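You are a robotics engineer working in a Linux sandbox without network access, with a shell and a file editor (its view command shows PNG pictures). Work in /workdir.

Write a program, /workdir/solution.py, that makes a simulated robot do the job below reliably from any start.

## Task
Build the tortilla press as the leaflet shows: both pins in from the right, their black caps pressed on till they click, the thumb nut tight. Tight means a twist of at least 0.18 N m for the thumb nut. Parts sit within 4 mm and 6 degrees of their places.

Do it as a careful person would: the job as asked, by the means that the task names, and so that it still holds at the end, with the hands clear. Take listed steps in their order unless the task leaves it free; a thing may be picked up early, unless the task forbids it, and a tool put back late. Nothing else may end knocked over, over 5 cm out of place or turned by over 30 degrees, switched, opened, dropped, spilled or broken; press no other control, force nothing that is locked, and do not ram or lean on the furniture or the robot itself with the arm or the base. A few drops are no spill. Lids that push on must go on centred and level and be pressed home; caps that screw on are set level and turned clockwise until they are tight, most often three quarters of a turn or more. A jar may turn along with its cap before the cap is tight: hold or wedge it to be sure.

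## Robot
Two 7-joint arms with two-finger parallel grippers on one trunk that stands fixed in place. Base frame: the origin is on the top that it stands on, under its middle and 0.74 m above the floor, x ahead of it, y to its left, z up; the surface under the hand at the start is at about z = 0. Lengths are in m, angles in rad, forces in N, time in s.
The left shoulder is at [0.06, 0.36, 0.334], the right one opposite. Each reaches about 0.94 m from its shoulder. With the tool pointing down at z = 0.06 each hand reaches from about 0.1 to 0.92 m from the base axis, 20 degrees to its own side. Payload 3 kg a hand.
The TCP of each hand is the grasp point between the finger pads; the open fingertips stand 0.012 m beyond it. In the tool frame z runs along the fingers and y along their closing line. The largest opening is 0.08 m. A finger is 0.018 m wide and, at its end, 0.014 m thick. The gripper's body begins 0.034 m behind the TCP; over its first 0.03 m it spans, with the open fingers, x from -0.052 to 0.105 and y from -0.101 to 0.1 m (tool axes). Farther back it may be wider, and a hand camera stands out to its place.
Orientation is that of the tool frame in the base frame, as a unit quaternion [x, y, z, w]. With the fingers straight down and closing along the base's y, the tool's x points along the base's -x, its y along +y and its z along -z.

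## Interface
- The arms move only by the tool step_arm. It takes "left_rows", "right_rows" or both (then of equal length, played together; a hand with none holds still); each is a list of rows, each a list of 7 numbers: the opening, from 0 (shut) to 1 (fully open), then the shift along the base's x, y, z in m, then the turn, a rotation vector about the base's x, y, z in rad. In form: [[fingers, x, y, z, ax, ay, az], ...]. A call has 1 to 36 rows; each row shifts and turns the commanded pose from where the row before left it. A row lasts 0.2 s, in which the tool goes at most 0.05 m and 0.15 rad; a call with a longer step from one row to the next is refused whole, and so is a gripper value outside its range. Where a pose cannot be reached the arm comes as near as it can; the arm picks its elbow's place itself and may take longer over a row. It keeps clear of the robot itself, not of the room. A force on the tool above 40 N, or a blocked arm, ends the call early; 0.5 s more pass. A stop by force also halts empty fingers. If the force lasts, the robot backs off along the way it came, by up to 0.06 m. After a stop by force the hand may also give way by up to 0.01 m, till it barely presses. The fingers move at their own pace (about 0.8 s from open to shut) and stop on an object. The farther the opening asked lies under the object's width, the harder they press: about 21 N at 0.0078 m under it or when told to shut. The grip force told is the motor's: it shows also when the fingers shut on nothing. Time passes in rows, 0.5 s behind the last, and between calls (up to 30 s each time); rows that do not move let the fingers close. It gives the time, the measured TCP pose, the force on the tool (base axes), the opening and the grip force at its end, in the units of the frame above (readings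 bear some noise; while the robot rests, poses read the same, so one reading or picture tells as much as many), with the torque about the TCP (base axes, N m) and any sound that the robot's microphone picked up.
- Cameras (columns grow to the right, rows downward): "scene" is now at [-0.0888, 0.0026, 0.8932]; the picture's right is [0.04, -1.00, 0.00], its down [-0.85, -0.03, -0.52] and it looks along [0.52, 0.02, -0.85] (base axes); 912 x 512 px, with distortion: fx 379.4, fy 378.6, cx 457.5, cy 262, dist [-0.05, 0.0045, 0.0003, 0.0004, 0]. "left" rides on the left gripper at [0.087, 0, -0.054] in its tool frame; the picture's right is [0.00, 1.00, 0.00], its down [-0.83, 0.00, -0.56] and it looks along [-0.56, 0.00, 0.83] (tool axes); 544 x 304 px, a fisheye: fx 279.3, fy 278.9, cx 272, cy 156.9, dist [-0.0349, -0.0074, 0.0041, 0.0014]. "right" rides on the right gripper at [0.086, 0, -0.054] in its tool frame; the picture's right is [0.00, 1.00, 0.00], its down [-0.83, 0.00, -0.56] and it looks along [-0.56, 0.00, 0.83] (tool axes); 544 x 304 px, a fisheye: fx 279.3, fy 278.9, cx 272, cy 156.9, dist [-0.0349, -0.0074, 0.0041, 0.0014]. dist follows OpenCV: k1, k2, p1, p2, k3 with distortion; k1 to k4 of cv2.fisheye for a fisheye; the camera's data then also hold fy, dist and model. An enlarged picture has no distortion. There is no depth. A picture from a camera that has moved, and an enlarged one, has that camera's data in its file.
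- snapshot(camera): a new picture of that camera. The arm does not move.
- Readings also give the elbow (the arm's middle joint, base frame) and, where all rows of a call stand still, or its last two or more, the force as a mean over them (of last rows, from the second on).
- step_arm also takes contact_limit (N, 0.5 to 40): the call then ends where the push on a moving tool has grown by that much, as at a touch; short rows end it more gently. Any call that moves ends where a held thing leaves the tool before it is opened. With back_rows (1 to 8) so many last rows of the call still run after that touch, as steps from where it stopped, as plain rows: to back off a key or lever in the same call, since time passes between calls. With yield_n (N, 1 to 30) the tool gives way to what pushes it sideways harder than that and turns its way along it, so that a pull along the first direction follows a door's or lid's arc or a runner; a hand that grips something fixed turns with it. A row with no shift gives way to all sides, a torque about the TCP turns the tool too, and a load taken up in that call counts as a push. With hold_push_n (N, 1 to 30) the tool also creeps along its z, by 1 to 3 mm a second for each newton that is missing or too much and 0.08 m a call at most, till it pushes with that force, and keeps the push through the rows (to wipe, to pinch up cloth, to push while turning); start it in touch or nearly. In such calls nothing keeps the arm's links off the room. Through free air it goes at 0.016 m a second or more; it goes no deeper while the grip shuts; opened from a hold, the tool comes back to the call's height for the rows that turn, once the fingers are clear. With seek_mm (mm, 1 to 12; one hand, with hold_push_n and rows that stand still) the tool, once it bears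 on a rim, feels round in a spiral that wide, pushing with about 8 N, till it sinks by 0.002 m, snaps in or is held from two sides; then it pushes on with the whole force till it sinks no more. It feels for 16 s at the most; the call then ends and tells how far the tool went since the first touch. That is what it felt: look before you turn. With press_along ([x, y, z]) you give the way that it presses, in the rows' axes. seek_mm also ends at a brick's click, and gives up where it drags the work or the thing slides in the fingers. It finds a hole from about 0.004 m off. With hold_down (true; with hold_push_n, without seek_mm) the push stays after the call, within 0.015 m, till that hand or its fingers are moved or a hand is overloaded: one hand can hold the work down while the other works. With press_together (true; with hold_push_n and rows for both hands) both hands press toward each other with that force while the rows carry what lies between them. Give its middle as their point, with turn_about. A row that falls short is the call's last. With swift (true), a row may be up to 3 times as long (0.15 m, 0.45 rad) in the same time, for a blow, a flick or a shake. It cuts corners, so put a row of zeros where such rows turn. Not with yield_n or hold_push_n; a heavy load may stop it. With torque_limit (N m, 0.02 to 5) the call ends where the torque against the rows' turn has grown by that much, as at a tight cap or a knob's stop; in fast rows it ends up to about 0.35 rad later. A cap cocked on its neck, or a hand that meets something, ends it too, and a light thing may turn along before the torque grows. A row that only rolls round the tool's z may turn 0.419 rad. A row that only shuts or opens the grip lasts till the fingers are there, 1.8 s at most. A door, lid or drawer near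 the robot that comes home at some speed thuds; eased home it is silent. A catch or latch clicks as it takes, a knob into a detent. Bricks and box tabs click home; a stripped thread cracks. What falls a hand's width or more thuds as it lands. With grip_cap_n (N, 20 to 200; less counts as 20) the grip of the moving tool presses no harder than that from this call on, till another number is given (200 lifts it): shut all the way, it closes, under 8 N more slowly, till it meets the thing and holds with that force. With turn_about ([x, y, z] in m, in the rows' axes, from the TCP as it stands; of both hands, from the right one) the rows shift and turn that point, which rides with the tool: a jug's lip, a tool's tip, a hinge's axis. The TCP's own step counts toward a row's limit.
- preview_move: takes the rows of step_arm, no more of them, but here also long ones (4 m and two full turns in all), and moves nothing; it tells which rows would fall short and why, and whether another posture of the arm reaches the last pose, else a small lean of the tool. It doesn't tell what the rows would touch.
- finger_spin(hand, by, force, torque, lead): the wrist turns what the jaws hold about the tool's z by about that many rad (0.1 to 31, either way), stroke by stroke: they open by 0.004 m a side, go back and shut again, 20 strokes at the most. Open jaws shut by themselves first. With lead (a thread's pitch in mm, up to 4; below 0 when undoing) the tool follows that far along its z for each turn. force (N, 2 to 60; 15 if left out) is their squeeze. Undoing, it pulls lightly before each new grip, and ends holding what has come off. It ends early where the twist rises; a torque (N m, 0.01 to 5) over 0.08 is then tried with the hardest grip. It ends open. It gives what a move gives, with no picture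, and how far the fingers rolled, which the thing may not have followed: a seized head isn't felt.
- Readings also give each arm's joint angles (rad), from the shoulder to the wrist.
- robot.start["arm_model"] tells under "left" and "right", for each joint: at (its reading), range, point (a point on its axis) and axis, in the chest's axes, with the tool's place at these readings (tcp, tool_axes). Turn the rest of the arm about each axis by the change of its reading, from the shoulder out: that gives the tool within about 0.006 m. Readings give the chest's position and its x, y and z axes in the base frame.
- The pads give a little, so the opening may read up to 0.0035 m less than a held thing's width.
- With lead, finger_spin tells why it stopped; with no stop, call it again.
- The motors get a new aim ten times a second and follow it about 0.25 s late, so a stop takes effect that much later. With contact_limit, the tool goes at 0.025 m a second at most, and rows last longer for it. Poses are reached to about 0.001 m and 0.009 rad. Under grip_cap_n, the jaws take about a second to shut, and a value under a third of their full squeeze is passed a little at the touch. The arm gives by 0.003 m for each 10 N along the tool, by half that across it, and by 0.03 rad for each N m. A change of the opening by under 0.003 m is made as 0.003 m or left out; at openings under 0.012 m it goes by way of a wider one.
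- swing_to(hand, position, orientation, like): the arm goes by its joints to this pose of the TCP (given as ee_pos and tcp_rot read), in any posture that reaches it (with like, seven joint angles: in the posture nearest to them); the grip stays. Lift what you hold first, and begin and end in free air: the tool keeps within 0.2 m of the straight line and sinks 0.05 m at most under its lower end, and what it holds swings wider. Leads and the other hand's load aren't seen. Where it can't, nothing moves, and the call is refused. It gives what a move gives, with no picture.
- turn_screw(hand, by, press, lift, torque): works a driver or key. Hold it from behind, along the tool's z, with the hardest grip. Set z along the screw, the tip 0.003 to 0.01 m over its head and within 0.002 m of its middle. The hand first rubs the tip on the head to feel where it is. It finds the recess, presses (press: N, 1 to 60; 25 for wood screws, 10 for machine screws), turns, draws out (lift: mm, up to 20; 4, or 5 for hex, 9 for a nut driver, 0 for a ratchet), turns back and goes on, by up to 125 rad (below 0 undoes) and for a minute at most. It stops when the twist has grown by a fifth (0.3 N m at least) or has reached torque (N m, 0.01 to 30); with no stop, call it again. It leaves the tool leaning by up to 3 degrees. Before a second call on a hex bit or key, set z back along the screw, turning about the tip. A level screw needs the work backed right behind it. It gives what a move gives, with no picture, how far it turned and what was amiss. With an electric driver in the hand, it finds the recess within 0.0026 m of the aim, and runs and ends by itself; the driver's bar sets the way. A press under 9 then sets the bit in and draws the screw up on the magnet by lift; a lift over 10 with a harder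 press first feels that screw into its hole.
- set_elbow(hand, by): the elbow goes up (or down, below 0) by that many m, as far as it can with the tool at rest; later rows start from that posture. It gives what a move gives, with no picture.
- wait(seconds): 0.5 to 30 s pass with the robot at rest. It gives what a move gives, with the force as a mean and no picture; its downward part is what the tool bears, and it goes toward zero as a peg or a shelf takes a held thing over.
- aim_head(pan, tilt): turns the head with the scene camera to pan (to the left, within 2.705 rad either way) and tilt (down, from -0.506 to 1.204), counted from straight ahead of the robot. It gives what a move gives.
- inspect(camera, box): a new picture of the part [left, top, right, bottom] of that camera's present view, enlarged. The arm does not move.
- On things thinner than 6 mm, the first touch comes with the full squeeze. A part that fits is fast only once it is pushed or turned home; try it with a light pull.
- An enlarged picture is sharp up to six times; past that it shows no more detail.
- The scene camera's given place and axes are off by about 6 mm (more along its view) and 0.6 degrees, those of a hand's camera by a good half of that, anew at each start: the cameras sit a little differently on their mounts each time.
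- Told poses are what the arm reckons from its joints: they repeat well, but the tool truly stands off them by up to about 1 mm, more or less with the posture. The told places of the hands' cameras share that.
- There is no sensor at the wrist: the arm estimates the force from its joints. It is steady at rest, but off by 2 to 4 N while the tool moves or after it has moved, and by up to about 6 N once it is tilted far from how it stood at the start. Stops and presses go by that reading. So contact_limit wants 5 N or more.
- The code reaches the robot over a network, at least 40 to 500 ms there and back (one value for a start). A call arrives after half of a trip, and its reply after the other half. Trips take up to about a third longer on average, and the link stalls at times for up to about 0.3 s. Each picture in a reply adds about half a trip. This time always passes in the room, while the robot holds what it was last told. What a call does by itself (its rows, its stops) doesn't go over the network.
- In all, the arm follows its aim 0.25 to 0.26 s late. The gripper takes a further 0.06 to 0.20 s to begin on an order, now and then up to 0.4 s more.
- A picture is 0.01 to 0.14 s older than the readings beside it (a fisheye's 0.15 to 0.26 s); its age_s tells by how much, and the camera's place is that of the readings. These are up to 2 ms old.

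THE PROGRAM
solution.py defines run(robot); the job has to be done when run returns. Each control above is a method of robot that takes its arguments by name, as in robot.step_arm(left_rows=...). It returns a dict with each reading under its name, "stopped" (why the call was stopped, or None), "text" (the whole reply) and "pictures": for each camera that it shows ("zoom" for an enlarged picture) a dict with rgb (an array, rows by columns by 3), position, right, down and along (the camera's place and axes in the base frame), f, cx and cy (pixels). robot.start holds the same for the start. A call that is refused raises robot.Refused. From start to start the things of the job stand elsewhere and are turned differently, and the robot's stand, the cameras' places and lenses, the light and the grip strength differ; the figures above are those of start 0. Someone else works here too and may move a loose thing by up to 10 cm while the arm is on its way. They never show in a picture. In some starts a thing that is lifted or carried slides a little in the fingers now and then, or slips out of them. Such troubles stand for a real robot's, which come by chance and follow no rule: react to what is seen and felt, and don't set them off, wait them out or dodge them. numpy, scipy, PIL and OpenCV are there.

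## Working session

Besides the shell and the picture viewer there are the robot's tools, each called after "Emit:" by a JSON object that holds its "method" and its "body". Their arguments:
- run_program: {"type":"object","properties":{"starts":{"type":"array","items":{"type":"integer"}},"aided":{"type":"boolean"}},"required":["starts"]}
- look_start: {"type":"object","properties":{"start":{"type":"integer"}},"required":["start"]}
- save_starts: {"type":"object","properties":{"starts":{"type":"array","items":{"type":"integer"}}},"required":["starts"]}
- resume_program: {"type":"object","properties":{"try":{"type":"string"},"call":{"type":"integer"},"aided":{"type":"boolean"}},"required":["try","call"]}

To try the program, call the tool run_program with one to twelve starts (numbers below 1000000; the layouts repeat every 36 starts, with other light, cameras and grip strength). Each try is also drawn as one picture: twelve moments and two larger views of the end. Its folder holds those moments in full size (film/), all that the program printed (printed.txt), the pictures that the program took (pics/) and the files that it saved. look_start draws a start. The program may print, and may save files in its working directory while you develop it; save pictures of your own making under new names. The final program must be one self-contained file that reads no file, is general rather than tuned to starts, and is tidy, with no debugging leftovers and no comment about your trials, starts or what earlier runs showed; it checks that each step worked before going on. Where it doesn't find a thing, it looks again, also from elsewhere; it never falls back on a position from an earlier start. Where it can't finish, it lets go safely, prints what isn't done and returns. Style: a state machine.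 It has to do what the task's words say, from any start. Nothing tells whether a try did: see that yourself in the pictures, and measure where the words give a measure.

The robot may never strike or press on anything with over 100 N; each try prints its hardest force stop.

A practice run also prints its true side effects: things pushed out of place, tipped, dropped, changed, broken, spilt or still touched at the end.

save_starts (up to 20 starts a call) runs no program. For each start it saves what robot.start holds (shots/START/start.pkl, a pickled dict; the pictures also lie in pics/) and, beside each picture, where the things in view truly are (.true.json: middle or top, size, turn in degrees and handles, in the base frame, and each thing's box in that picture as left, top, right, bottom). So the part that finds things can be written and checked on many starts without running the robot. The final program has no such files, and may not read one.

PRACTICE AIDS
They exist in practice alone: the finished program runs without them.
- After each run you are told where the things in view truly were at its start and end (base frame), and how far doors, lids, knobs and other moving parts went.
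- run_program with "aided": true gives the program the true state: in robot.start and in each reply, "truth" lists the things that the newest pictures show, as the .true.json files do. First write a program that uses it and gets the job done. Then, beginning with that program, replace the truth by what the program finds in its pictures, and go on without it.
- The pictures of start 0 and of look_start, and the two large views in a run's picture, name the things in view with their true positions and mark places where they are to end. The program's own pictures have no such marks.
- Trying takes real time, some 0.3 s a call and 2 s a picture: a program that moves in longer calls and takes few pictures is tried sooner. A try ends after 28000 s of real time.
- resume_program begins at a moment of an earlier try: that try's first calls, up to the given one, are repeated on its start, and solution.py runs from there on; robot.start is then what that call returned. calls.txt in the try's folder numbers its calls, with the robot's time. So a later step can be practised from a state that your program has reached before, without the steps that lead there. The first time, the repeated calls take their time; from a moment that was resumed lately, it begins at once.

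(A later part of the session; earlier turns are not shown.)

```bash
cd /workdir && cat src/30_fit.py src/35_world.py
```

```text
# ---------------------------------------------------------------- fitting models to pictures

class Estimate:
    """A pose that a fit may adjust, with what was believed about it beforehand."""

    def __init__(self, pose=None, shape=None, shift=1.0, rotation=1.0):
        self.pose = np.eye(4) if pose is None else pose
        self.shape, self.riders = shape, []
        self.believe(shift, rotation)

    def believe(self, shift, rotation, axes=np.eye(3)):
        """Take the present pose as known within these spreads along and about the axes."""
        scaled = np.kron(np.eye(2), axes) / np.r_[np.broadcast_to(shift, 3), np.broadcast_to(rotation, 3)]
        self.prior, self.info = self.pose, scaled @ scaled.T
        return self

    def move_to(self, pose):
        """Give it a new pose, and take along what rides on it."""
        for rider in self.riders:
            rider.pose = pose @ inverse(self.pose) @ rider.pose
        self.pose = pose

    @property
    def position(self):
        return self.pose[:3, 3]

    @property
    def solids(self):
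        return self.shape.solids.moved(self.pose)


def told_pose(picture):
    axes = np.array([picture['right'], picture['down'], picture['along']]).T
    return frame(picture['position'], Rotation.from_matrix(axes).as_matrix())


class View:
    """An enlarged picture. `mount` corrects the camera's seat, `stance` the arm's reckoning;
    `white` is the camera's tone of the press base, `screen` the solids of the robot that may hide things."""

    def __init__(self, picture, camera, carrier, stance):
        self.rgb = picture['rgb']
        self.told = frame((carrier @ camera.seat)[:3, 3], told_pose(picture)[:3, :3])
        self.f, self.centre = picture['f'], np.array([picture['cx'], picture['cy']]) - 0.5
        self.size = np.array(self.rgb.shape[1::-1])
        self.mount, self.white, self.stance, self.screen = camera.mount, camera.white, stance, Solids()

    @property
    def pose(self):
        seated = self.told @ self.mount.pose
        return frame(seated[:3, 3] + self.stance.position, self.stance.pose[:3, :3] @ seated[:3, :3])

    @property
    def eye(self):
        return self.pose[:3, 3]

    def project(self, points):
        pose = self.pose
        local = (points - pose[:3, 3]) @ pose[:3, :3]
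        return self.f * local[..., :2] / np.maximum(local[..., 2:], 1e-3) + self.centre

    def contains(self, pixels, margin=2):
        return ((pixels > margin) & (pixels < self.size - 1 - margin)).all(-1)

    def rays(self, pixels):
        local = np.c_[(pixels - self.centre) / self.f, np.ones(len(pixels))]
        return unit(local @ self.pose[:3, :3].T)

    def on_level(self, pixels, height):
        rays = self.rays(pixels)
        return self.eye + rays * ((height - self.eye[2]) / np.minimum(rays[:, 2:], -1e-3))

    def scale(self, point):
        """Pixels per metre at that point."""
        pose = self.pose
        return self.f / max((point - pose[:3, 3]) @ pose[:3, 2], 0.02)

    def colours(self, pixels, blur):
        """The picture at these pixels (a 2-D array of them), smoothed and lifted off black."""
        low = np.clip(pixels.min((0, 1)) - 3 * blur, 0, self.size - 2).astype(int)
        high = np.clip(pixels.max((0, 1)) + 3 * blur + 2, low + 2, self.size).astype(int)
        patch = self.rgb[low[1]:high[1], low[0]:high[0]].astype(np.float32)
        patch = cv2.GaussianBlur(patch, (4 * blur + 1,) * 2, blur)
        return cv2.remap(patch, (pixels - low).astype(np.float32), None, cv2.INTER_LINEAR,
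                         borderMode=cv2.BORDER_REPLICATE) + BLACK_LEVEL


NEAREST = 30 * MM
Trace = namedtuple('Trace', 'points normals outer')


def trace(view, body, screen):
    """The edges of a body that the view shows: points in the body's frame, their
    normals in the picture, and which of them lie on the silhouette."""
    eye = view.eye
    local, tangents, outward = body.shape.outline(apply(inverse(body.pose), eye))
    points = apply(body.pose, local)
    pixels = view.project(points)
    keep = np.flatnonzero(view.contains(pixels, 3) & (np.linalg.norm(points - eye, axis=1) > NEAREST))
    hiding = Solids.join([body.solids.grown(-0.15 * MM), screen])
    keep = keep[~hiding.hide(points[keep] + 0.4 * MM * unit(eye - points[keep]), eye)]
    points, pixels, axes = points[keep], pixels[keep], body.pose[:3, :3].T
    along = unit(view.project(points + 0.1 * MM * tangents[keep] @ axes) - pixels)
    normals = along[:, ::-1] * (1, -1)
    side = ((view.project(points + 0.1 * MM * outward[keep] @ axes) - pixels) * normals).sum(1)
    normals[side < 0] *= -1
    return Trace(local[keep], normals, outward[keep].any(1))


def find_edges(view, pixels, normals, reach):
    """Search along each normal for the likeliest edge: its offset in pixels and its strength (0 to 1)."""
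    pitch = 1 if reach <= 14 else 2
    n = int(np.ceil(reach / pitch)) + 2
    offsets = np.arange(-n, n + 1) * pitch
    line = pixels[:, None] + offsets[None, :, None] * normals[:, None]
    aside = 2 * pitch * normals[:, None, ::-1] * (1, -1)
    profile = view.colours(np.concatenate([line - aside, line, line + aside]), pitch)
    profile = profile.reshape(3, len(pixels), -1, 3).sum(0) / 3
    change = (profile[:, 2:] - profile[:, :-2]) / profile.mean(1)[:, None] @ TONES
    slope = np.sqrt(np.einsum('ijk,ijk->ij', change, change))
    before, here, after = slope[:, :-2], slope[:, 1:-1], slope[:, 2:]
    strength = here ** 2 / (here ** 2 + EDGE_CONTRAST ** 2) * ((here >= before) & (here > after))
    merit = strength * here ** 0.25 * np.exp(-0.5 * (offsets[2:-2] / (0.6 * reach)) ** 2)
    best = np.arange(len(pixels)), merit.argmax(1)
    bend = np.minimum(before[best] - 2 * here[best] + after[best], -1e-9)
    fraction = np.clip(0.5 * (before[best] - after[best]) / bend, -0.5, 0.5)
    return offsets[2:-2][best[1]] + pitch * fraction, strength[best]


TONES = np.array([[0.3, 0.5, 0.2], [1.5, -1.5, 0], [0, 1.5, -1.5]], np.float32).T
BLACK_LEVEL = 12
EDGE_CONTRAST = 0.06
EDGE_SPREAD = 0.5
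EDGE_COUNT = 20
MODEL_SPREAD = 0.15 * MM
BEVEL = 0.2 * MM
PLAY = 0.5 * MM
Match = namedtuple('Match', 'view body')


def fit(matches, free, screen, reaches, steps=2):
    """Adjust the `free` estimates until the bodies' edges lie on those in the views.

    `reaches` are the shrinking search distances in metres. Some errors are shared by all edges of
    a body: its outline may be a little larger or smaller, and a rider has some play."""
    slots = {id(e): slice(6 * i, 6 * i + 6) for i, e in enumerate(free)}
    bodies = list({id(m.body): m.body for m in matches}.values())
    for stage, reach in enumerate(reaches):
        if stage % 2 == 0:
            traces = [trace(view, body, Solids.join([screen, view.screen] + [b.solids for b in bodies if b is not body]))
                      for view, body in matches]
        for _ in range(steps):
            hessian, gradient = np.zeros((6 * len(free),) * 2), np.zeros(6 * len(free))
            for estimate in free:
                slot = slots[id(estimate)]
                hessian[slot, slot] += estimate.info
                gradient[slot] += estimate.info @ step_between(estimate.pose, estimate.prior)
            for (view, body), edges in zip(matches, traces):
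                if len(edges.points) < 4:
                    continue
                camera = view.pose
                axes, eye = camera[:3, :3], camera[:3, 3]
                points = apply(body.pose, edges.points)
                local = (points - eye) @ axes
                flat = local[:, :2] / local[:, 2:]
                scale = view.f / np.median(local[:, 2])
                span = np.clip(reach * scale, 2.0, 60.0)
                offset, strength = find_edges(view, view.f * flat + view.centre, edges.normals, span)
                weight = strength / (1 + (offset / max(0.3 * span, 0.8)) ** 2) ** 2
                weight *= min(1, EDGE_COUNT / max(weight.sum(), 1)) / max(EDGE_SPREAD, 0.08 * span, MODEL_SPREAD * scale) ** 2
                pull = view.f / local[:, 2:] * np.c_[edges.normals, -(edges.normals * flat).sum(1)]
                world = pull @ axes.T
                rows = np.zeros((len(points), len(gradient)))
                for mover in free:
                    if body is mover or body in mover.riders:
                        rows[:, slots[id(mover)]] = np.c_[world, cross(points - mover.position, world)]
                if id(view.stance) in slots:
                    rows[:, slots[id(view.stance)]] = -np.c_[world, cross(points - eye, world)]
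                if id(view.mount) in slots:
                    rows[:, slots[id(view.mount)]] = -np.c_[pull, cross(local, pull)]
                play = PLAY * any(body in mover.riders for mover in free)
                shared = scale * np.c_[play * edges.normals, BEVEL * edges.outer]
                weighted = rows.T * weight
                weighted -= weighted @ shared @ np.linalg.solve(np.eye(3) + shared.T * weight @ shared, shared.T * weight)
                hessian += weighted @ rows
                gradient += weighted @ offset
            change = np.linalg.solve(hessian, gradient)
            for estimate in free:
                estimate.move_to(nudged(estimate.pose, change[slots[id(estimate)]]))


class Thing(Estimate):
    """Something on the table."""

    def __init__(self, kind, pose):
        super().__init__(pose, kind.shape)
        self.kind, self.fitted, self.score = kind, False, 0.0

    @property
    def corners(self):
        return apply(self.pose, self.kind.corners)


class World:
    """The room's fixed obstacles and the things on the table."""

    def __init__(self):
        self.room, self.things = Solids(), []

    def solids(self, *ignored):
        return Solids.join([thing.solids for thing in self.things if thing not in ignored])

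    def obstacles(self, *ignored):
        return Solids.join([self.room, self.solids(*ignored)])

    @property
    def base(self):
        return self.all(BASE)[0]

    @property
    def press(self):
        return [self.base, *self.base.riders]

    def all(self, kind):
        return [thing for thing in self.things if thing.kind is kind]

    def level_under(self, thing, *ignored):
        """The height of the level surface that is nearest under the thing."""
        corners = thing.corners
        bottom = corners[:, 2].min()
        foot = corners[corners[:, 2] < bottom + 2 * MM].mean(0)
        solids = self.solids(thing, *ignored)
        tops = solids.poses[:, 2, 3] + solids.halves[:, 2]
        under = (np.abs(solids.local(foot[None])[:, 0, :2]) < solids.halves[:, :2]).all(1)
        return tops[under & (solids.poses[:, 2, 2] > 0.99) & (tops < bottom + 3 * MM)].max(initial=0)

    def seats(self, kind):
        return [board.pose @ seat for board in self.things for seat in board.kind.seats.get(kind, ())]

    def at_rest(self, thing, doubt, *ignored):
        """The thing's pose set level on its surface or in its seat, if it's within `doubt` of that."""
        kind, pose = thing.kind, thing.pose
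        up = pose[2, :3]
        if kind.turned and abs(up[2]) < 0.5:
            face, bottom = unit(up * (1, 1, 0)), -np.hypot(*kind.corners[:, :2].T).max()
        else:
            face = np.round(up)
            bottom = (kind.corners @ face).min()
        seats = [seat[2, 3] for seat in self.seats(kind) if np.linalg.norm(seat[:3, 3] - thing.position) < 8 * MM]
        height = seats[0] if seats else self.level_under(thing, *ignored) - bottom
        if angle_between(face, up) < doubt / max(kind.radius, 20 * MM) and abs(pose[2, 3] - height) < doubt:
            return frame((*pose[:2, 3], height), turn_onto(pose[:3, :3] @ face, Z) @ pose[:3, :3])
        return pose
```

```bash
cd /workdir && cat src/40_find.py
```

```text
# ---------------------------------------------------------------- finding things

TONE_SPREAD = np.array([0.085, 0.085, 0.45], np.float32)
DIRECTIONS, GUESSES = 8, 25
SURE, DOUBTFUL = 0.68, 0.5
LOCKED = 1e-5
TABLE = (0.12, -0.5), (0.82, 0.54)


def tones(colours):
    """Redness, blueness and brightness of colours, on log scales."""
    logs = np.log(colours)
    return np.stack([logs[..., 0] - logs[..., 1], logs[..., 2] - logs[..., 1], logs.mean(-1)], -1)


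def likeness(measured, tone):
    if tone is None:
        return np.ones(measured.shape[:-1])
    tone = np.float32(tone)
    misfit = (measured - tone) / np.maximum(TONE_SPREAD, 0.35 * np.abs(tone))
    return np.exp(-0.5 * np.einsum('...i,...i', misfit, misfit))


def tones_at(view, points):
    return tones(view.colours(view.project(points)[:, None], 2)[:, 0])


def in_sight(view, points, screen):
    """Which of the points the view shows."""
    seen = view.contains(view.project(points))
    seen[seen] = ~Solids.join([screen, view.screen]).hide(points[seen], view.eye)
    return seen


def edges_found(thing, view, screen, tolerance=0.6 * MM):
    """How many of the thing's edge points the view bears out, and how many it should show."""
    traced = trace(view, thing, Solids.join([screen, view.screen]))
    if len(traced.points) < 8:
        return 0, 0
    points = apply(thing.pose, traced.points)
    span = max(tolerance * view.scale(points.mean(0)), 1.2)
    offsets, strengths = find_edges(view, view.project(points), traced.normals, 2 * span)
    weights = np.where(traced.outer, 1, 0.5)
    return strengths * np.exp(-0.5 * (offsets / span) ** 2) @ weights, weights.sum()


def support(thing, views, screen, tolerance=0.6 * MM):
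    """How well the views bear out a thing's pose: the share of its edges that are there, the share of its
    body that has its colour, and how many whole views of it that is worth."""
    edges, colours, worth = [], [], 0.0
    core = apply(thing.pose, thing.shape.core)
    for view in views:
        seen = in_sight(view, core, screen)
        found, expected = edges_found(thing, view, screen, tolerance)
        if seen.any() and expected:
            edges.append(seen.mean() * found / expected)
            colours.append(seen.mean() * likeness(tones_at(view, core[seen]) - view.white, thing.kind.tone).mean())
            worth += seen.mean()
    return sum(edges) / max(worth, 1e-6), sum(colours) / max(worth, 1e-6), worth


class Chart:
    """The views from one standpoint, laid flat on the table like a map."""

    PITCH = 1.25 * MM

    def __init__(self, views, low, high):
        self.eye, self.white, self.screen = views[0].eye, views[0].white, views[0].screen
        self.low, self.size = low, np.ceil((high - low) / self.PITCH).astype(int)
        image = np.full((*self.size[::-1], 3), 60, np.float32)
        shown = np.zeros(self.size[::-1], np.uint8)
        for view in sorted(views, key=lambda v: v.f):
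            lens = np.array([[view.f, 0, view.centre[0]], [0, view.f, view.centre[1]], [0, 0, 1]])
            ground = np.array([self.PITCH * X, self.PITCH * Y, np.r_[low, 0] - view.eye]).T
            warp = partial(cv2.warpPerspective, M=lens @ view.pose[:3, :3].T @ ground, dsize=tuple(self.size),
                           flags=cv2.INTER_LINEAR | cv2.WARP_INVERSE_MAP, borderMode=cv2.BORDER_TRANSPARENT)
            warp(cv2.GaussianBlur(view.rgb.astype(np.float32), (5, 5), 1) + BLACK_LEVEL, dst=image)
            warp(np.ones(view.size[::-1], np.uint8), dst=shown)
        self.shown = cv2.erode(shown, np.ones((5, 5)), borderValue=0) > 0
        self.tones = (tones(cv2.blur(image, (3, 3))) - self.white).astype(np.float32)
        mixed = cv2.transform(np.log(image), TONES.T)
        across, down = (cv2.Sobel(mixed, -1, *order, scale=0.25) for order in ((1, 0), (0, 1)))
        total = np.ones((1, 3), np.float32)
        xx, xy, yy = (cv2.transform(a * b, total) for a, b in ((across, across), (across, down), (down, down)))
        strength = (xx + yy) / (xx + yy + (2 * EDGE_CONTRAST) ** 2) * self.shown * 255
        direction = np.round(np.arctan2(2 * xy, xx - yy) / (2 * np.pi) * DIRECTIONS).astype(np.int8) % DIRECTIONS
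        sharp = [(strength * (direction == k)).astype(np.uint8) for k in range(DIRECTIONS)]
        self.edges = [np.maximum(sharp[k], np.maximum(sharp[k - 1], sharp[(k + 1) % DIRECTIONS]) // 4 * 3)
                      for k in range(DIRECTIONS)]

    def cells(self, points):
        """Where points appear on the chart."""
        flat = self.eye[:2] + (points[..., :2] - self.eye[:2]) * self.eye[2] / (self.eye[2] - points[..., 2:])
        return (flat - self.low) / self.PITCH

    def indices(self, points):
        cells = np.clip(np.round(self.cells(points)), 0, self.size - 1).astype(np.int32)
        return cells[..., 0] + cells[..., 1] * self.size[0]

    def unexplained(self, things):
        """The part of the chart that is shown and isn't taken up by these things."""
        mask = self.shown.astype(np.uint8)
        for thing in things:
            for hull in thing.shape.hulls:
                cells = np.round(self.cells(apply(thing.pose, hull))).astype(np.int32)
                cv2.fillConvexPoly(mask, cv2.convexHull(cells), 0)
        return mask

    def prepare(self, kind, step):
        """Lay out what the search for that kind looks up: edges by direction, then its colour."""
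        spread = np.ones((max(int(step / self.PITCH) | 1, 3),) * 2, np.uint8)
        colour = (255 * likeness(self.tones, kind.tone) * self.shown).astype(np.uint8)
        self.maps = np.stack([cv2.dilate(e, spread) for e in self.edges] + [colour])

    def hints(self, kind, places, things):
        """How much each place looks like such a thing, by its colour and by edges near it."""
        width = 2 * int(1.3 * kind.shape.solids.halves[0].min() / self.PITCH) + 5
        free = self.unexplained([thing for thing in things if thing.kind.holds])
        busy = cv2.dilate(np.max(self.edges, 0) * free, np.ones((width, width), np.uint8))
        indices = self.indices(places)
        return np.minimum(self.maps[-1].take(indices) * 2.0, busy.take(indices)) * free.take(indices) / 255

    def scores(self, kind, places, rotations, thorough):
        """How well such a thing would match in each turn (rows) at each place (columns)."""
        middle, indices = places.mean(0), self.indices(places)[:, None]
        scores = []
        for rotation in rotations:
            pose = frame(middle, rotation)
            if not (thorough and scores):
                eye = apply(inverse(pose), self.eye)
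                local, tangents, _ = kind.shape.outline(eye)
                keep = np.arange(0, len(local), max(1, len(local) // (140 if thorough else 36)))
                if thorough:
                    lifted = local[keep] + 0.4 * MM * unit(eye - local[keep])
                    keep = keep[~kind.shape.solids.grown(-0.15 * MM).hide(lifted, eye)]
                local = np.concatenate([local[keep], local[keep] + MM * tangents[keep], kind.shape.core[::2], [0 * Z]])
            cells = self.cells(apply(pose, local))
            edge, ahead, core = np.split(cells[:-1] - cells[-1], [len(keep), 2 * len(keep)])
            layers = np.round((np.arctan2(*(ahead - edge).T[::-1]) / np.pi + 0.5) * DIRECTIONS) % DIRECTIONS
            layers = np.r_[layers, np.full(len(core), DIRECTIONS)]
            columns, rows = np.round(np.concatenate([edge, core])).T
            offsets = (columns + (rows + layers * self.size[1]) * self.size[0]).astype(np.int32)
            weights = np.repeat(np.float32([0.7 / len(edge), 0.3 / len(core)]) / 255, [len(edge), len(core)])
            scores.append(self.maps.take(indices + offsets, mode='clip') @ weights)
        return np.array(scores)


class Search:
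    """Looks for things in a set of views, within a part of the table."""

    def __init__(self, world, views, low=TABLE[0], high=TABLE[1], doubt=LOCKED):
        self.world, self.views, self.low, self.high, self.doubt = world, views, np.array(low), np.array(high), doubt

    @cached_property
    def charts(self):
        standpoints = {}
        for view in self.views:
            standpoints.setdefault(id(view.stance), []).append(view)
        return [Chart(group, self.low - 0.17, self.high + 0.17) for group in standpoints.values()]

    def places(self, kind, up):
        """Where the middle of such a thing could be, resting on the table or on what is known."""
        xs, ys = (np.arange(a, b, kind.step) for a, b in zip(self.low, self.high))
        grid = np.stack([*np.meshgrid(xs, ys), np.zeros((len(ys), len(xs)))], -1)
        heights = np.zeros(grid.shape[:2], int)
        for thing in self.world.things:
            if kind.holds:
                for pose, half in zip(thing.solids.poses, thing.solids.halves):
                    inside = (np.abs((grid - pose[:3, 3]) @ pose[:3, :2]) < half[:2]).all(-1)
                    if pose[2, 2] > 0.99:
                        heights[inside] = np.maximum(heights[inside], round((pose[2, 3] + half[2]) / (2 * MM)))
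        width = 2 * int(0.7 * kind.radius / kind.step) + 1
        places = []
        if self.doubt > MM:
            return np.concatenate([grid.reshape(-1, 3) + Z * self.doubt * k for k in (-1.5, 0, 1.5)])
        for level in np.unique(heights[heights < 30]):
            near = cv2.dilate((heights == level).astype(np.uint8), np.ones((width, width), np.uint8)) > 0
            places.append(grid[near & (heights <= level)] + kind.resting(up, Z * 2 * MM * level, 0)[:3, 3])
        return np.concatenate(places)

    def guesses(self, kind):
        """Rough poses for such a thing, the likeliest first."""
        for chart in self.charts:
            chart.prepare(kind, kind.step)
        rough = sorted((guess for up in kind.rests for guess in self.scan(kind, up)), key=lambda guess: -guess[0])
        for chart in self.charts:
            chart.prepare(kind, kind.step / 3)
        fine = sorted((self.sharpen(kind, pose) for _, pose in rough[:GUESSES]), key=lambda guess: -guess[0])
        distinct = []
        for _, pose in fine:
            if all(np.abs(step_between(pose, other) / np.repeat([kind.step, 0.3], 3)).max() > 1 for other in distinct):
                distinct.append(pose)
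        return distinct

    def seen_from(self, kind, places):
        """For each chart (rows), whether it shows each place."""
        seen = np.array([chart.shown.take(chart.indices(places)) for chart in self.charts])
        if kind.holds:
            screen = self.world.solids()
            seen &= [~Solids.join([screen, chart.screen]).hide(places, chart.eye) for chart in self.charts]
        return seen

    def scores(self, kind, places, rotations, seen, thorough=False):
        scores = np.zeros((len(rotations), len(places)), np.float32)
        for chart, shown in zip(self.charts, seen):
            if shown.any():
                scores[:, shown] += chart.scores(kind, places[shown], rotations, thorough)
        return scores / (seen.sum(0) + 0.3)

    def scan(self, kind, up):
        """The best poses, with their scores, among all places and all turns about the upright."""
        flat = kind.corners - np.outer(kind.corners @ up, up)
        count = int(np.ceil(2 * np.pi * np.linalg.norm(flat, axis=1).max() / (1.5 * kind.step)))
        yaws = np.arange(1 if kind.turned and up[2] else count) * 2 * np.pi / count
        if any(abs(up @ twin[:3, :3] @ up - 1) < 1e-6 for twin in kind.twins[1:]):
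            yaws = yaws[yaws < np.pi]
        rotations = [kind.resting(up, 0 * Z, yaw)[:3, :3] for yaw in yaws]
        places = self.places(kind, up)
        hints = np.array([chart.hints(kind, places, self.world.things) if kind.holds else np.ones(len(places))
                          for chart in self.charts])
        places, hints = places[hints.max(0) > 0.5], hints[:, hints.max(0) > 0.5]
        tile = np.clip(0.8 * kind.step / np.ptp(kind.corners @ up), 0.05, 0.3) if kind.holds else 0.3
        tiles = np.round(places / (tile, tile, 0.02)) @ (1, 100, 10000)
        for label in np.unique(tiles):
            group = places[tiles == label]
            seen = self.seen_from(kind, group)
            keep = (hints[:, tiles == label] * seen).sum(0) > 0.5 * np.maximum(seen.sum(0), 1)
            scores = self.scores(kind, group[keep], rotations, seen[:, keep])
            for _ in range(3):
                if scores.max(initial=0) > 0.2:
                    turned, i = np.unravel_index(scores.argmax(), scores.shape)
                    yield scores[turned, i], frame(group[keep][i], rotations[turned])
                    scores[:, np.linalg.norm(group[keep, :2] - group[keep][i, :2], axis=1) < 3 * kind.step] = 0

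    def sharpen(self, kind, pose):
        """The best pose close to a rough one, with its score."""
        offsets = np.arange(-4, 5) * kind.step / 3
        lowest = apply(pose, kind.corners)[:, 2].min()
        lifts = [k * 6 * MM for k in (0, -1, -2, 1) if k == 0 or kind.holds and lowest + k * 6 * MM > -MM]
        places = pose[:3, 3] + np.stack(np.meshgrid(offsets, offsets, lifts), -1).reshape(-1, 3)
        yaws = [0] if kind.turned and abs(pose[2, 2]) > 0.9 else offsets[[4, 1, 2, 3, 5, 6, 7]] * 1.3 / kind.radius
        rotations = [turn(Z * yaw) @ pose[:3, :3] for yaw in yaws]
        seen = self.seen_from(kind, pose[None, :3, 3]).repeat(len(places), 1)
        scores = self.scores(kind, places, rotations, seen, True)
        turned, i = np.unravel_index(scores.argmax(), scores.shape)
        return scores[turned, i], frame(places[i], rotations[turned])

    def settle(self, kind, pose, reach=None, limber=1):
        """Fit such a thing from that pose on; gives it with its score."""
        screen = self.world.solids()
        thing = Thing(kind, pose)
        views = choose_views(self.views, thing, screen)
        matches, reach = [Match(view, thing) for view in views], reach or 0.5 * kind.step + 2 * MM
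        thing.believe((0.02, 0.02, self.doubt), (self.doubt, self.doubt, 10 * DEG))
        fit(matches, [thing], screen, reach * np.array([1, 0.7]))
        if kind.holds:
            thing.believe(3 * MM, limber * 12 * DEG * min(1, 25 * MM / kind.radius))
        fit(matches, [thing], screen, reach * np.array([0.6, 0.4, 0.28, 0.2]))
        return self.rated(thing)

    def rated(self, thing):
        screen = self.world.solids()
        edges, colour, worth = support(thing, choose_views(self.views, thing, screen), screen,
                                       max(MM, 0.009 * thing.kind.radius))
        thing.score = edges * min(1, 0.5 + colour) * min(1, 0.6 + 0.25 * worth)
        if thing.kind.holds:
            core = apply(thing.pose, thing.shape.core)
            clash = (screen.distances(core).min(0) < -MM) | (core[:, 2] < -MM)
            seated = any(np.linalg.norm(seat[:3, 3] - thing.position) < 4 * MM for seat in self.world.seats(thing.kind))
            thing.score = (thing.score + 0.15 * seated) * (clash.mean() <= (0.55 if seated else 0))
        return thing

    def polished(self, thing):
        """The best fit among the thing, its look-alikes and some leaning poses."""
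        kind, best = thing.kind, thing
        others = [thing.pose @ alike for alike in kind.lookalikes]
        if kind.holds and thing.score < SURE:
            others += [nudged(thing.pose, np.r_[0, 0, MM, 22 * DEG * axis]) for axis in (X, Y, -X, -Y)]
        for pose in others:
            other = self.settle(kind, pose, limber=2)
            best = other if other.score > best.score else best
        again = self.settle(kind, best.pose, 2 * MM, limber=2)
        return again if again.score > best.score - 0.03 else best

    def candidates(self, kind):
        """Fitted poses for such a thing: in the seats that are made for it, and wherever else it seems to be."""
        seats = self.world.seats(kind)
        found = [self.settle(kind, seat, 2 * MM) for seat in seats]
        if sum(thing.score > SURE for thing in found) < self.wanted.count(kind):
            for pose in self.guesses(kind):
                found.append(self.settle(kind, pose))
                sure = [thing.position for thing in found if thing.score > SURE]
                apart = sum(all(np.linalg.norm(p - q) > 10 * MM for q in sure[:i]) for i, p in enumerate(sure))
                if len(found) >= len(seats) + (3 if apart >= self.wanted.count(kind) else 8 if kind.holds else 4):
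                    break
        return found

    def find(self, kinds):
        """Look for these things and add them to the world; gives the kinds that weren't found."""
        self.wanted, pool = list(kinds), []
        for kind in dict.fromkeys(kinds):
            pool += self.candidates(kind)
            pool = self.accept(pool, SURE)
        self.accept(pool, DOUBTFUL if kinds[0].holds else 0.4)
        return self.wanted

    def accept(self, pool, least):
        """Take the best candidates into the world, as far as they score that much; gives the others."""
        while pool := sorted((c for c in pool if c.kind in self.wanted and c.score > 0.2), key=lambda c: c.score):
            best = pool[-1]
            if best.score < least - 0.2:
                break
            if not best.fitted:
                pool[-1] = self.polished(best)
                pool[-1].fitted = True
            elif best.score < least:
                break
            else:
                self.world.things.append(best)
                self.wanted.remove(best.kind)
                reach = best.kind.radius + 0.03
                pool = [self.rated(c) if np.linalg.norm(c.position - best.position) < reach + c.kind.radius else c
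                        for c in pool[:-1]]
        return pool


def choose_views(views, thing, screen):
    """From each standpoint the view that shows the most of the thing; for a large one, all that show it."""
    core = apply(thing.pose, thing.shape.core)
    best = {}
    for view in views:
        share = view.contains(view.project(core), 6).mean()
        key = id(view.stance) if thing.kind.radius < 0.07 else id(view)
        if share > 0.2 and (share, view.f) > best.get(key, (0, 0))[:2]:
            best[key] = share, view.f, view
    return [view for _, _, view in best.values() if in_sight(view, core, screen).mean() > 0.2]


def sight_base(views, low, high):
    """Where the press base seems to be to a camera whose seat isn't known yet; None if it isn't seen."""
    search = Search(World(), views, low, high, doubt=8 * MM)
    fits = [search.settle(BASE, shifted(pose, share * (views[0].eye - pose[:3, 3])))
            for pose in search.guesses(BASE)[:4] for share in (-0.01, 0, 0.01)]
    best = max(fits, key=lambda thing: thing.score, default=None)
    return search.polished(best) if best and best.score > DOUBTFUL else None


def calibrate(views, fixtures, reaches, sightings=()):
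    """Adjust the cameras' seats and the places of flat fixtures until all views agree.

    `sightings` tell for some views where they showed the first fixture; the fit starts from there."""
    for thing in fixtures:
        thing.pose = thing.kind.resting(Z, thing.position * (1, 1, 0), np.arctan2(*thing.pose[1::-1, 0]))
        thing.believe((0.02, 0.02, 0.1 * MM), (0.02 * DEG, 0.02 * DEG, 2 * DEG))
    for view, seen in sightings:
        change = fixtures[0].pose @ inverse(seen)
        view.stance.pose = frame(view.stance.position + apply(change, view.eye) - view.eye,
                                 change[:3, :3] @ view.stance.pose[:3, :3])
    matches = [Match(view, thing) for thing in fixtures for view in choose_views(views, thing, Solids())]
    free = {id(e): e for view, thing in matches for e in (thing, view.mount, view.stance)}
    fit(matches, list(free.values()), Solids(), np.array(reaches) * MM)


def take_white(views, base):
    """Note the tone in which each camera shows the top of the press base."""
    points = apply(base.pose, np.mgrid[-80:81:20, -60:61:20, 33:34].reshape(3, -1).T * MM)
    for white in {id(view.white): view.white for view in views}.values():
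        samples = [tones_at(view, points[seen]) for view in views if view.white is white
                   for seen in [in_sight(view, points, Solids())] if seen.any()]
        if samples:
            white[:] = np.median(np.concatenate(samples), 0)
```

```bash
cd /workdir && cat src/50_arm.py src/60_motion.py
```

```text
# ---------------------------------------------------------------- the arm's own geometry

def hand_shape():
    shape = Shape(3.2).box((-20, 20), (-101, 101), (-46, -34)).box((-25, 25), (-103, 103), (-68, -46))
    shape.box((-32, 32), (-101, 101), (-108, -68)).box((-53, -30), (-17, 17), (-82, -44))
    shape.box((-37, 37), (-90, -20), (-147, -108)).box((-7, 7), (40, 104), (-127, -108))
    shape.include(Shape(2).box((-13, 13), (-13, 13), (-13, 13)), (93, 0, -65), turn(-34 * DEG * Y))
    shape.include(Shape(3).box((-32, 32), (-5, 5), (-5, 5)), (56, 0, -84), turn(-22 * DEG * Y))
    return shape.lathe([(46, -175), (46, -108)])


def finger_shape():
    shape = Shape(1.3).box((-9, 9), (0, 15), (3, 12)).box((-9, 9), (0, 18), (-5, 3))
    return shape.box((-10, 10), (4, 22), (-15, -5)).box((-10.5, 10.5), (8, 26), (-34, -15))


HAND, FINGER = hand_shape(), finger_shape()


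def finger_poses(width):
    return [frame(Y * width / 2), frame(-Y * width / 2) @ spin(Z, np.pi)]


def hand_solids(width):
    return Solids.join([HAND.solids] + [FINGER.solids.moved(p) for p in finger_poses(width)])


def rotations(axis, angles):
    """Rotation matrices about one axis for many angles."""
    k = np.array([[0, -axis[2], axis[1]], [axis[2], 0, -axis[0]], [-axis[1], axis[0], 0]])
    return np.eye(3) + np.sin(angles)[:, None, None] * k + (1 - np.cos(angles))[:, None, None] * (k @ k)


class Kinematics:
    """Forward and inverse kinematics of one arm for many postures at once, and its links as balls."""

    def __init__(self, model, chest):
        self.at = np.array(model['at'])
        self.low, self.high = np.array(model['range']).T
        self.middle = (self.low + self.high) / 2
        self.points = apply(chest, model['point'])
        self.axes = unit(np.array(model['axis'])) @ chest[:3, :3].T
        axes = Rotation.from_matrix(np.array(model['tool_axes']).T).as_matrix()
        self.tool = chest @ frame(model['tcp'], axes)
        shoulder, upper, elbow, wrist, roll = self.points[[1, 2, 3, 5, 6]]
        bend, flex = self.axes[[3, 5]]
        forearm = self.axes[4] * np.sign(self.axes[4] @ (wrist - elbow))
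        down = self.tool[:3, 2]
        knuckle = roll + down * ((wrist - roll) @ down)
        balls = [(1, shoulder + (upper - shoulder) * f, 0.062) for f in (0.35, 0.55, 0.75)]
        balls += [(2, elbow + bend * s, 0.057) for s in (-0.06, 0, 0.06)]
        balls += [(3, wrist - forearm * d, 0.06) for d in (0.33, 0.28, 0.22)]
        balls += [(4, wrist - forearm * d + flex * s, r) for d, s, r in (
            (0.18, 0.045, 0.052), (0.13, 0.075, 0.038), (0.08, 0.085, 0.038), (0, 0.075, 0.057), (0, 0.04, 0.057))]
        balls += [(5, wrist, 0.055), (5, (wrist + knuckle) / 2, 0.055), (5, knuckle + down * 0.005, 0.057),
                  (5, knuckle - down * 0.035, 0.055)]
        self.links, self.centres, self.radii = (np.array(column) for column in zip(*balls))
        foot = Shape(50).lathe([(78, 0), (78, 30), (66, 30), (66, 400)])
        foot.box((-155, 20), (-96, 96), (0, 30)).box((-155, 0), (-70, 70), (0, 130))
        self.column = foot.solids.moved(frame(shoulder * (1, 1, 0)))

    def chain(self, postures):
        """For each posture, how each link has moved from where the model describes it."""
        postures = np.atleast_2d(postures)
        moves = np.zeros((len(postures), 7, 4, 4))
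        moves[..., 3, 3] = 1
        for j in range(7):
            rotation = rotations(self.axes[j], postures[:, j] - self.at[j])
            moves[:, j, :3, :3], moves[:, j, :3, 3] = rotation, self.points[j] - rotation @ self.points[j]
            if j:
                moves[:, j] = moves[:, j - 1] @ moves[:, j]
        return moves

    def poses(self, postures):
        return self.chain(postures)[:, 6] @ self.tool

    def balls(self, postures):
        moves = self.chain(postures)[:, self.links]
        return np.einsum('nbij,bj->nbi', moves[..., :3, :3], self.centres) + moves[..., :3, 3]

    def may_reach(self, goals):
        """Which goals aren't plainly too far away."""
        return np.linalg.norm(goals[:, :3, 3] - 0.207 * goals[:, :3, 2] - self.points[1], axis=1) < 0.8

    def solve(self, goals, seeds, rounds=30, slack=0.08):
        """Postures near the seeds that reach the goals, and which of them do."""
        postures = np.array(np.atleast_2d(seeds), float)
        goals = np.broadcast_to(goals, (len(postures), 4, 4))
        weights = np.array([1, 1, 1, 0.3, 0.3, 0.3])
        for count in range(rounds + 1):
            moves = self.chain(postures)
            poses = moves[:, 6] @ self.tool
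            twist = Rotation.from_matrix(goals[:, :3, :3] @ poses[:, :3, :3].transpose(0, 2, 1)).as_rotvec()
            error = np.c_[goals[:, :3, 3] - poses[:, :3, 3], twist] * weights
            reached = np.linalg.norm(error, axis=1) < 0.3 * MM
            if reached.all() or count == rounds:
                return postures, reached
            axes = np.einsum('njab,jb->nja', moves[..., :3, :3], self.axes)
            points = np.einsum('njab,jb->nja', moves[..., :3, :3], self.points) + moves[..., :3, 3]
            columns = np.concatenate([cross(axes, poses[:, None, :3, 3] - points), axes], 2) * weights
            pinned = (postures <= self.low + slack) | (postures >= self.high - slack)
            for _ in range(2 if pinned.any() else 1):
                gram = columns.transpose(0, 2, 1) @ columns + 2e-4 * np.eye(6)
                change = (columns @ np.linalg.solve(gram, error[..., None]))[..., 0]
                columns = columns * ~(pinned & (change * (postures - self.middle) > 0))[..., None]
            change *= np.minimum(1, 0.5 / np.maximum(np.abs(change).max(1, keepdims=True), 1e-9))
            postures = np.clip(postures + change, self.low + slack, self.high - slack)


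# ---------------------------------------------------------------- cameras and arms

FULL_OPENING = 0.08
ROW_DIGITS = 4
ROOMY = 30 * MM
PALE_WOOD = 0.16, -0.31, 4.72
SEEDS = np.array([(0, 0.2, 0, 2, 0, 1, 0)] * 2 + [(-0.64 * side, 0.2, 0.8 * side, 2, 0, 1, 0) for side in (1, -1)]
                 + [(0, 0.3, 0, 2.8, 2.6 * side, 0.1, 0) for side in (1, -1)])
Load = namedtuple('Load', 'thing grasp')


class Trouble(Exception):
    """A step did not work out as meant."""


class Refusal(Trouble):
    """The robot would not make a move."""


class Camera:
    """One of the robot's cameras, with the estimate of how it truly sits."""

    def __init__(self, name, picture, carrier, shift, rotation):
        self.name, self.fisheye = name, picture.get('model') == 'fisheye'
        self.lens = np.array([[picture['f'], 0, picture['cx']], [0, picture['fy'], picture['cy']], [0, 0, 1]])
        self.dist, self.size = np.array(picture['dist']), np.array(picture['rgb'].shape[1::-1])
        self.seat = inverse(carrier) @ told_pose(picture)
        self.mount = Estimate(shift=(shift, shift, 2 * shift), rotation=rotation)
        self.white = np.array(PALE_WOOD, np.float32)

    def pose(self, carrier):
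        return carrier @ self.seat @ self.mount.pose

    def pixels(self, carrier, points):
        local = apply(inverse(self.pose(carrier)), points)
        local[:, 2] = np.maximum(local[:, 2], 0.3 * np.linalg.norm(local, axis=1))
        project = cv2.fisheye.projectPoints if self.fisheye else cv2.projectPoints
        return project(local[:, None], np.zeros(3), np.zeros(3), self.lens, self.dist)[0][:, 0]

    def sees(self, carrier, point, screen):
        pixel = self.pixels(carrier, point[None])[0]
        inside = (np.abs(pixel - self.size / 2) < self.size / 2 - 8).all()
        return inside and not screen.hide(point[None], self.pose(carrier)[:3, 3])[0]

    def box(self, carrier, points):
        """The part of the picture that holds the points, or None if they are out of sight."""
        pixels = self.pixels(carrier, points)
        middle = (pixels.min(0) + pixels.max(0)) / 2
        half = np.maximum(np.ptp(pixels, axis=0) / 2, self.size / 14)
        low, high = np.clip([middle - half, middle + half], 0, self.size)
        return [float(v) for v in (*low, *high)] if min(high - low) > 20 else None


class Arm:
    """One arm: its readings, its motions and the planning of free paths."""

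    def __init__(self, cell, name):
        self.cell, self.name = cell, name
        start = cell.readings
        chest = frame(start['chest position'], Rotation.from_matrix(np.array(start['chest axes']).T).as_matrix())
        self.model = Kinematics(start['arm_model'][name], chest)
        self.side = np.sign(self.model.points[0, 1])
        self.camera = Camera(name, start['pictures'][name], self.pose, 2.5 * MM, 0.35 * DEG)
        self.aim, self.opening, self.load, self.exits = self.pose, FULL_OPENING, None, []
        self.berth = frame((0.42, 0.36 * self.side, 0.42), turn(np.pi * Y))
        self.berth_posture = self.postures(self.berth[None], ENVELOPE)[0][0]
        self.parked = self.solids_at(self.berth_posture, self.berth, FULL_OPENING)

    def reading(self, key):
        return np.array(self.cell.readings[f'{self.name}_{key}'])

    @property
    def pose(self):
        return frame(self.reading('ee_pos'), Rotation.from_quat(self.reading('tcp_rot')).as_matrix())

    @property
    def posture(self):
        return self.reading('joint angles')

    @property
    def width(self):
        return float(self.reading('gripper_width'))

    @property
    def force(self):
        return self.reading('ft_force')

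    @property
    def twist(self):
        return self.reading('wrist_torque')[2]

    @property
    def other(self):
        return next(arm for arm in self.cell.arms if arm is not self)

    @property
    def solids(self):
        return self.solids_at(self.posture, self.pose, self.width)

    def solids_at(self, posture, pose, width):
        balls = self.model.balls(posture)[0]
        links = Solids([frame(b) for b in balls], np.repeat(self.model.radii, 3), np.ones(len(balls)))
        return Solids.join([links, self.model.column, hand_solids(width).moved(pose)])

    # -------- moving

    def command(self, control, **arguments):
        """Call one of the robot's controls; tells why it stopped early, if it did."""
        try:
            self.cell.readings = reply = getattr(self.cell.robot, control)(**arguments)
        except self.cell.robot.Refused as refusal:
            raise Refusal(f'{control} was refused: {refusal}') from None
        self.cell.sounds += str(reply.get('heard', ''))
        for arm in self.cell.arms:
            if arm.load:
                arm.load.thing.pose = arm.pose @ arm.load.grasp
        return reply['stopped']

    def move(self, goal, pace=30 * MM, settle=0, **options):
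        """Go straight to the goal, by at most `pace` a row; tells why it stopped early, if it did."""
        start, step = self.aim, step_between(self.aim, goal)
        count = int(np.ceil(max(np.linalg.norm(step[:3]) / pace, np.linalg.norm(step[3:]) / 0.12, 1)))
        track = np.round(np.linspace(0, step, count + 1), ROW_DIGITS)
        steps = [*np.diff(track, axis=0), *np.zeros((settle, 6))]
        for first in range(0, len(steps), 36):
            stopped = self.command('step_arm', **self.rows(steps[first:first + 36]), **options)
            if stopped:
                way = unit(step[:3])
                on_line = frame(start[:3, 3] + way * (step_between(start, self.pose)[:3] @ way), self.pose[:3, :3])
                self.aim = on_line if "on the row's line" in self.cell.readings['text'] else self.pose
                return stopped
        self.aim = nudged(start, track[-1])
        return None

    def rows(self, steps):
        return {f'{self.name}_rows': [[self.opening / FULL_OPENING, *map(float, step)] for step in steps]}

    def feel_in(self, way, push):
        """Feel round for the hole that the load has missed, and push it in."""
        self.command('step_arm', **self.rows(np.zeros((2, 6))), press_along=way.tolist(), hold_push_n=push, seek_mm=4)
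        self.aim = self.pose

    def go(self, goal, pace=30 * MM, settle=4):
        """Go straight to the goal through what should be free air."""
        stopped = self.move(goal, pace, settle)
        if stopped or distance(self.pose, goal) > 5 * MM:
            self.aim = self.pose
            raise Trouble(f'the {self.name} hand fell short: {stopped}')

    def withdraw(self):
        """Go back to free air by the way that was noted on going in."""
        while self.exits:
            self.go(self.exits.pop(0), pace=15 * MM, settle=0 if self.exits else 2)

    def grip(self, opening):
        self.opening = float(np.clip(opening, 0, FULL_OPENING))
        return self.move(self.aim)

    def swing(self, posture, pose):
        stopped = self.command('swing_to', hand=self.name, position=pose[:3, 3].tolist(), like=posture.tolist(),
                               orientation=Rotation.from_matrix(pose[:3, :3]).as_quat().tolist())
        self.aim = self.pose if stopped else pose
        if stopped:
            raise Trouble(f'the {self.name} arm was stopped on its way: {stopped}')

    def travel(self, posture, pose):
        """Take the tool to a pose in a given posture, round whatever is in the way."""
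        refused, stops = [], self.route(posture, [])
        while stops:
            stop = stops.pop(0)
            try:
                self.swing(stop, self.model.poses(stop)[0] if stops else pose)
            except Refusal:
                refused.append(np.array([self.posture, stop]))
                if len(refused) > 8:
                    raise
                stops = self.route(posture, refused)
        self.command('wait', seconds=0.8)

    # -------- planning

    def obstacles(self, *ignored):
        held = [self.load.thing] if self.load else []
        return Solids.join([self.cell.world.obstacles(*ignored, *held), self.other.solids])

    def link_gaps(self, postures, solids):
        balls = self.model.balls(postures)
        distances = solids.distances(balls.reshape(-1, 3)).min(0).reshape(balls.shape[:2])
        return (distances - self.model.radii).min(1)

    def hand_gaps(self, poses, solids, width, reach=ROOMY):
        """The room left round the hand's body, and round its fingers."""
        solids = Solids.join([solids, self.model.column])
        fingers = [FINGER.cloud.gaps(poses @ finger, solids, reach) for finger in finger_poses(width)]
        return HAND.cloud.gaps(poses, solids, reach), np.minimum(*fingers)

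    def gaps(self, postures, solids):
        """The room left round the whole arm and its load."""
        poses = self.model.poses(postures)
        gaps = [self.link_gaps(postures, solids), *self.hand_gaps(poses, solids, self.width)]
        if self.load:
            gaps.append(self.load.thing.shape.cloud.gaps(poses @ self.load.grasp, solids, ROOMY))
        return np.min(gaps, 0)

    def strain(self, postures, solids):
        """How awkward postures are; infinite where a link comes too near to something."""
        model = self.model
        slack = np.minimum(postures - model.low, model.high - postures)
        cramped = (np.maximum(0.4 - slack, 0) ** 2).sum(1) * 10
        stretched = np.maximum(0.9 - postures[:, 3], 0) * 3
        gaps = self.link_gaps(postures, solids)
        costs = cramped + stretched + 0.2 * postures[:, 2] ** 2 + np.maximum(1 - gaps / (1.5 * ROOMY), 0) * 2
        return np.where(gaps > 12 * MM, costs + 0.05 * np.abs(postures - self.posture).sum(1), np.inf)

    def postures(self, poses, solids):
        """The least awkward posture for each pose, and its strain."""
        model = self.model
        reach = poses[:, :3, 3] - 0.2 * poses[:, :3, 2] - model.points[0]
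        heading = np.arctan2(reach[:, 1], reach[:, 0])
        count = len(SEEDS) - 2 * (np.linalg.norm(reach[:, :2], axis=1).min() > 0.36)
        seeds = np.tile(SEEDS[:count], (len(poses), 1, 1))
        seeds[..., 0] += heading[:, None] * model.axes[0, 2]
        seeds, goals = seeds.reshape(-1, 7), np.repeat(poses, count, 0)
        seeds[:, 6] = model.middle[6]
        tools = model.poses(seeds)
        twist = Rotation.from_matrix(tools[:, :3, :3].transpose(0, 2, 1) @ goals[:, :3, :3]).as_quat(canonical=True)
        roll = 2 * np.arctan2(twist[:, 2], twist[:, 3])
        roll[1::count] -= 2 * np.pi * np.sign(roll[1::count])
        seeds[:, 6] += np.clip(roll, -2.6, 2.6) * np.sign(model.axes[6] @ model.tool[:3, 2])
        postures, reached = model.solve(goals, seeds, 20)
        costs = np.where(reached, self.strain(postures, solids), np.inf).reshape(-1, count)
        return postures.reshape(-1, count, 7)[np.arange(len(poses)), costs.argmin(1)], costs.min(1)

    def route(self, goal, refused):
        """The postures to swing through on the way to the goal posture, shunning swings like the refused ones."""
        solids = self.obstacles()
        ends = np.array([self.posture, goal])

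        def passable(pair, gaps):
            return all(np.abs(pair - swing).max() > 0.3 for swing in refused) and self.can_swing(*pair, solids, *gaps)

        if passable(ends, self.gaps(ends, solids)):
            return [goal]
        random = self.cell.random
        blend = np.repeat([0, 0.3, 0.5, 0.7, 1], 4)[:, None]
        seeds = ends[0] * (1 - blend) + ends[1] * blend
        poses = self.model.poses(seeds)
        poses[:, 2, 3] += np.tile([0.05, 0.11, 0.2, 0.32], 5)
        nodes = np.concatenate([ends, self.model.solve(poses, seeds)[0]])
        blocked = set()
        for spread in (0.15, 0.3, 0.5, 0.7):
            gaps = self.gaps(nodes, solids)
            lengths = 0.7 + np.abs(nodes[:, None] - nodes[None]).max(2)
            usable = (gaps > 10 * MM) | (np.arange(len(nodes)) < 2)
            lengths[~usable] = lengths[:, ~usable] = np.inf
            for i, j in blocked:
                lengths[i, j] = lengths[j, i] = np.inf
            free = set()
            for _ in range(60):
                before = dijkstra(lengths, indices=1, return_predecessors=True)[1]
                if before[0] < 0:
                    break
                path = [0]
                while path[-1] != 1:
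                    path.append(before[path[-1]])
                for i, j in zip(path, path[1:]):
                    if (i, j) not in free and not passable(nodes[[i, j]], gaps[[i, j]]):
                        blocked.add((i, j))
                        lengths[i, j] = lengths[j, i] = np.inf
                        break
                    free.add((i, j))
                else:
                    return list(nodes[path[1:]])
            more = nodes[random.integers(len(nodes), size=40)] + random.normal(0, spread, (40, 7))
            nodes = np.concatenate([nodes, np.clip(more, self.model.low + 0.2, self.model.high - 0.2)])
        raise Trouble(f'no free way for the {self.name} arm')

    def can_swing(self, start, end, solids, start_gap, end_gap):
        blend = np.linspace(0, 1, 3 + int(np.abs(end - start).max() / 0.025))[:, None]
        postures = start + blend * (end - start)
        track = self.model.poses(postures)[:, :3, 3]
        straight = track[0] + blend * (track[-1] - track[0])
        if np.linalg.norm(track - straight, axis=1).max() > 0.15 or track[:, 2].min() < straight[:, 2].min() - 0.03:
            return False
        needed = np.full(len(blend), 18 * MM)
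        for posture, gap in ((start, start_gap), (end, end_gap)):
            needed = np.minimum(needed, min(gap, 0.8 * gap) - 1.5 * MM + 0.04 * np.abs(postures - posture).max(1))
        return all((self.gaps(postures[k::4], solids) >= needed[k::4]).all() for k in (2, 0, 1, 3) if k < len(blend))

    # -------- looking

    def stand_to_see(self, point, range_, heading=None, slant=25 * DEG, ignored=()):
        """Put the camera at that range from the point, looking at it along the heading
        (seen from above) and at the slant from upright, as nearly as the room allows."""
        yaws, slants = (g.ravel() for g in np.meshgrid(np.arange(0, 360, 22.5) * DEG, np.array([5, 20, 35, 50]) * DEG))
        sight = turn(-28 * DEG * Y) @ Z
        poses = np.array([frame(point, turn(Z * yaw) @ turn(Y * (np.pi + 28 * DEG - s)))
                          @ frame(-range_ * sight - self.camera.seat[:3, 3]) for yaw, s in zip(yaws, slants)])
        solids = self.obstacles()
        postures, costs = self.postures(poses, solids)
        costs += 3 * np.abs(slants - slant)
        if heading is not None:
            costs += 4 * (1 - np.cos(yaws - heading))
        screen = self.obstacles(*ignored)
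        around = point + 12 * MM * np.array([X, -X, Y, -Y, Z]) + 5 * MM * Z
        costs += [3 * screen.hide(around, self.camera.pose(pose)[:3, 3]).mean() for pose in poses]
        costs[self.gaps(postures, solids) < 20 * MM] = np.inf
        for best in np.argsort(costs)[:4]:
            if np.isfinite(costs[best]):
                try:
                    return self.travel(postures[best], poses[best])
                except Trouble as trouble:
                    print('another viewpoint is tried:', trouble)
        raise Trouble(f'the {self.name} camera cannot get a view')

    def park(self):
        if np.abs(step_between(self.pose, self.berth)).max() > 0.02:
            self.travel(self.berth_posture, self.berth)

    def look(self, points, stance=None):
        return self.cell.look(self.camera, self.pose, points, stance)


class Cell:
    """The robot, its cameras and what it knows of the table."""

    def __init__(self, robot):
        self.robot, self.readings, self.sounds = robot, robot.start, ''
        self.world, self.random = World(), np.random.default_rng(0)
        self.head = Camera('scene', robot.start['pictures']['scene'], np.eye(4), 5 * MM, 0.6 * DEG)
        self.arms = self.left, self.right = Arm(self, 'left'), Arm(self, 'right')
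        self.head_stance = Estimate(shift=LOCKED, rotation=LOCKED)

    def arms_for(self, point):
        """Both arms, the one on the point's side first."""
        return sorted(self.arms, key=lambda arm: -arm.side * point[1])

    def squeeze(self, shift):
        """Shift the right hand by that much, and the left one against it."""
        rows = {}
        for arm, share in ((self.left, -shift), (self.right, shift)):
            rows.update(arm.rows([np.r_[share, 0, 0, 0], np.zeros(6), np.zeros(6)]))
            arm.aim = shifted(arm.aim, share)
        return self.right.command('step_arm', **rows)

    def look(self, camera, carrier, points, stance=None):
        """An enlarged picture that holds the points, or None if they are out of sight."""
        box = camera.box(carrier, points)
        if box is None:
            return None
        picture = self.robot.inspect(camera=camera.name, box=box)['pictures']['zoom']
        view = View(picture, camera, carrier, stance or Estimate())
        robot = Solids.join([arm.solids for arm in self.arms]).grown(8 * MM * (camera is self.head))
        view.screen = robot.pick(robot.distances(view.eye[None])[:, 0] > 12 * MM)
        return view
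```

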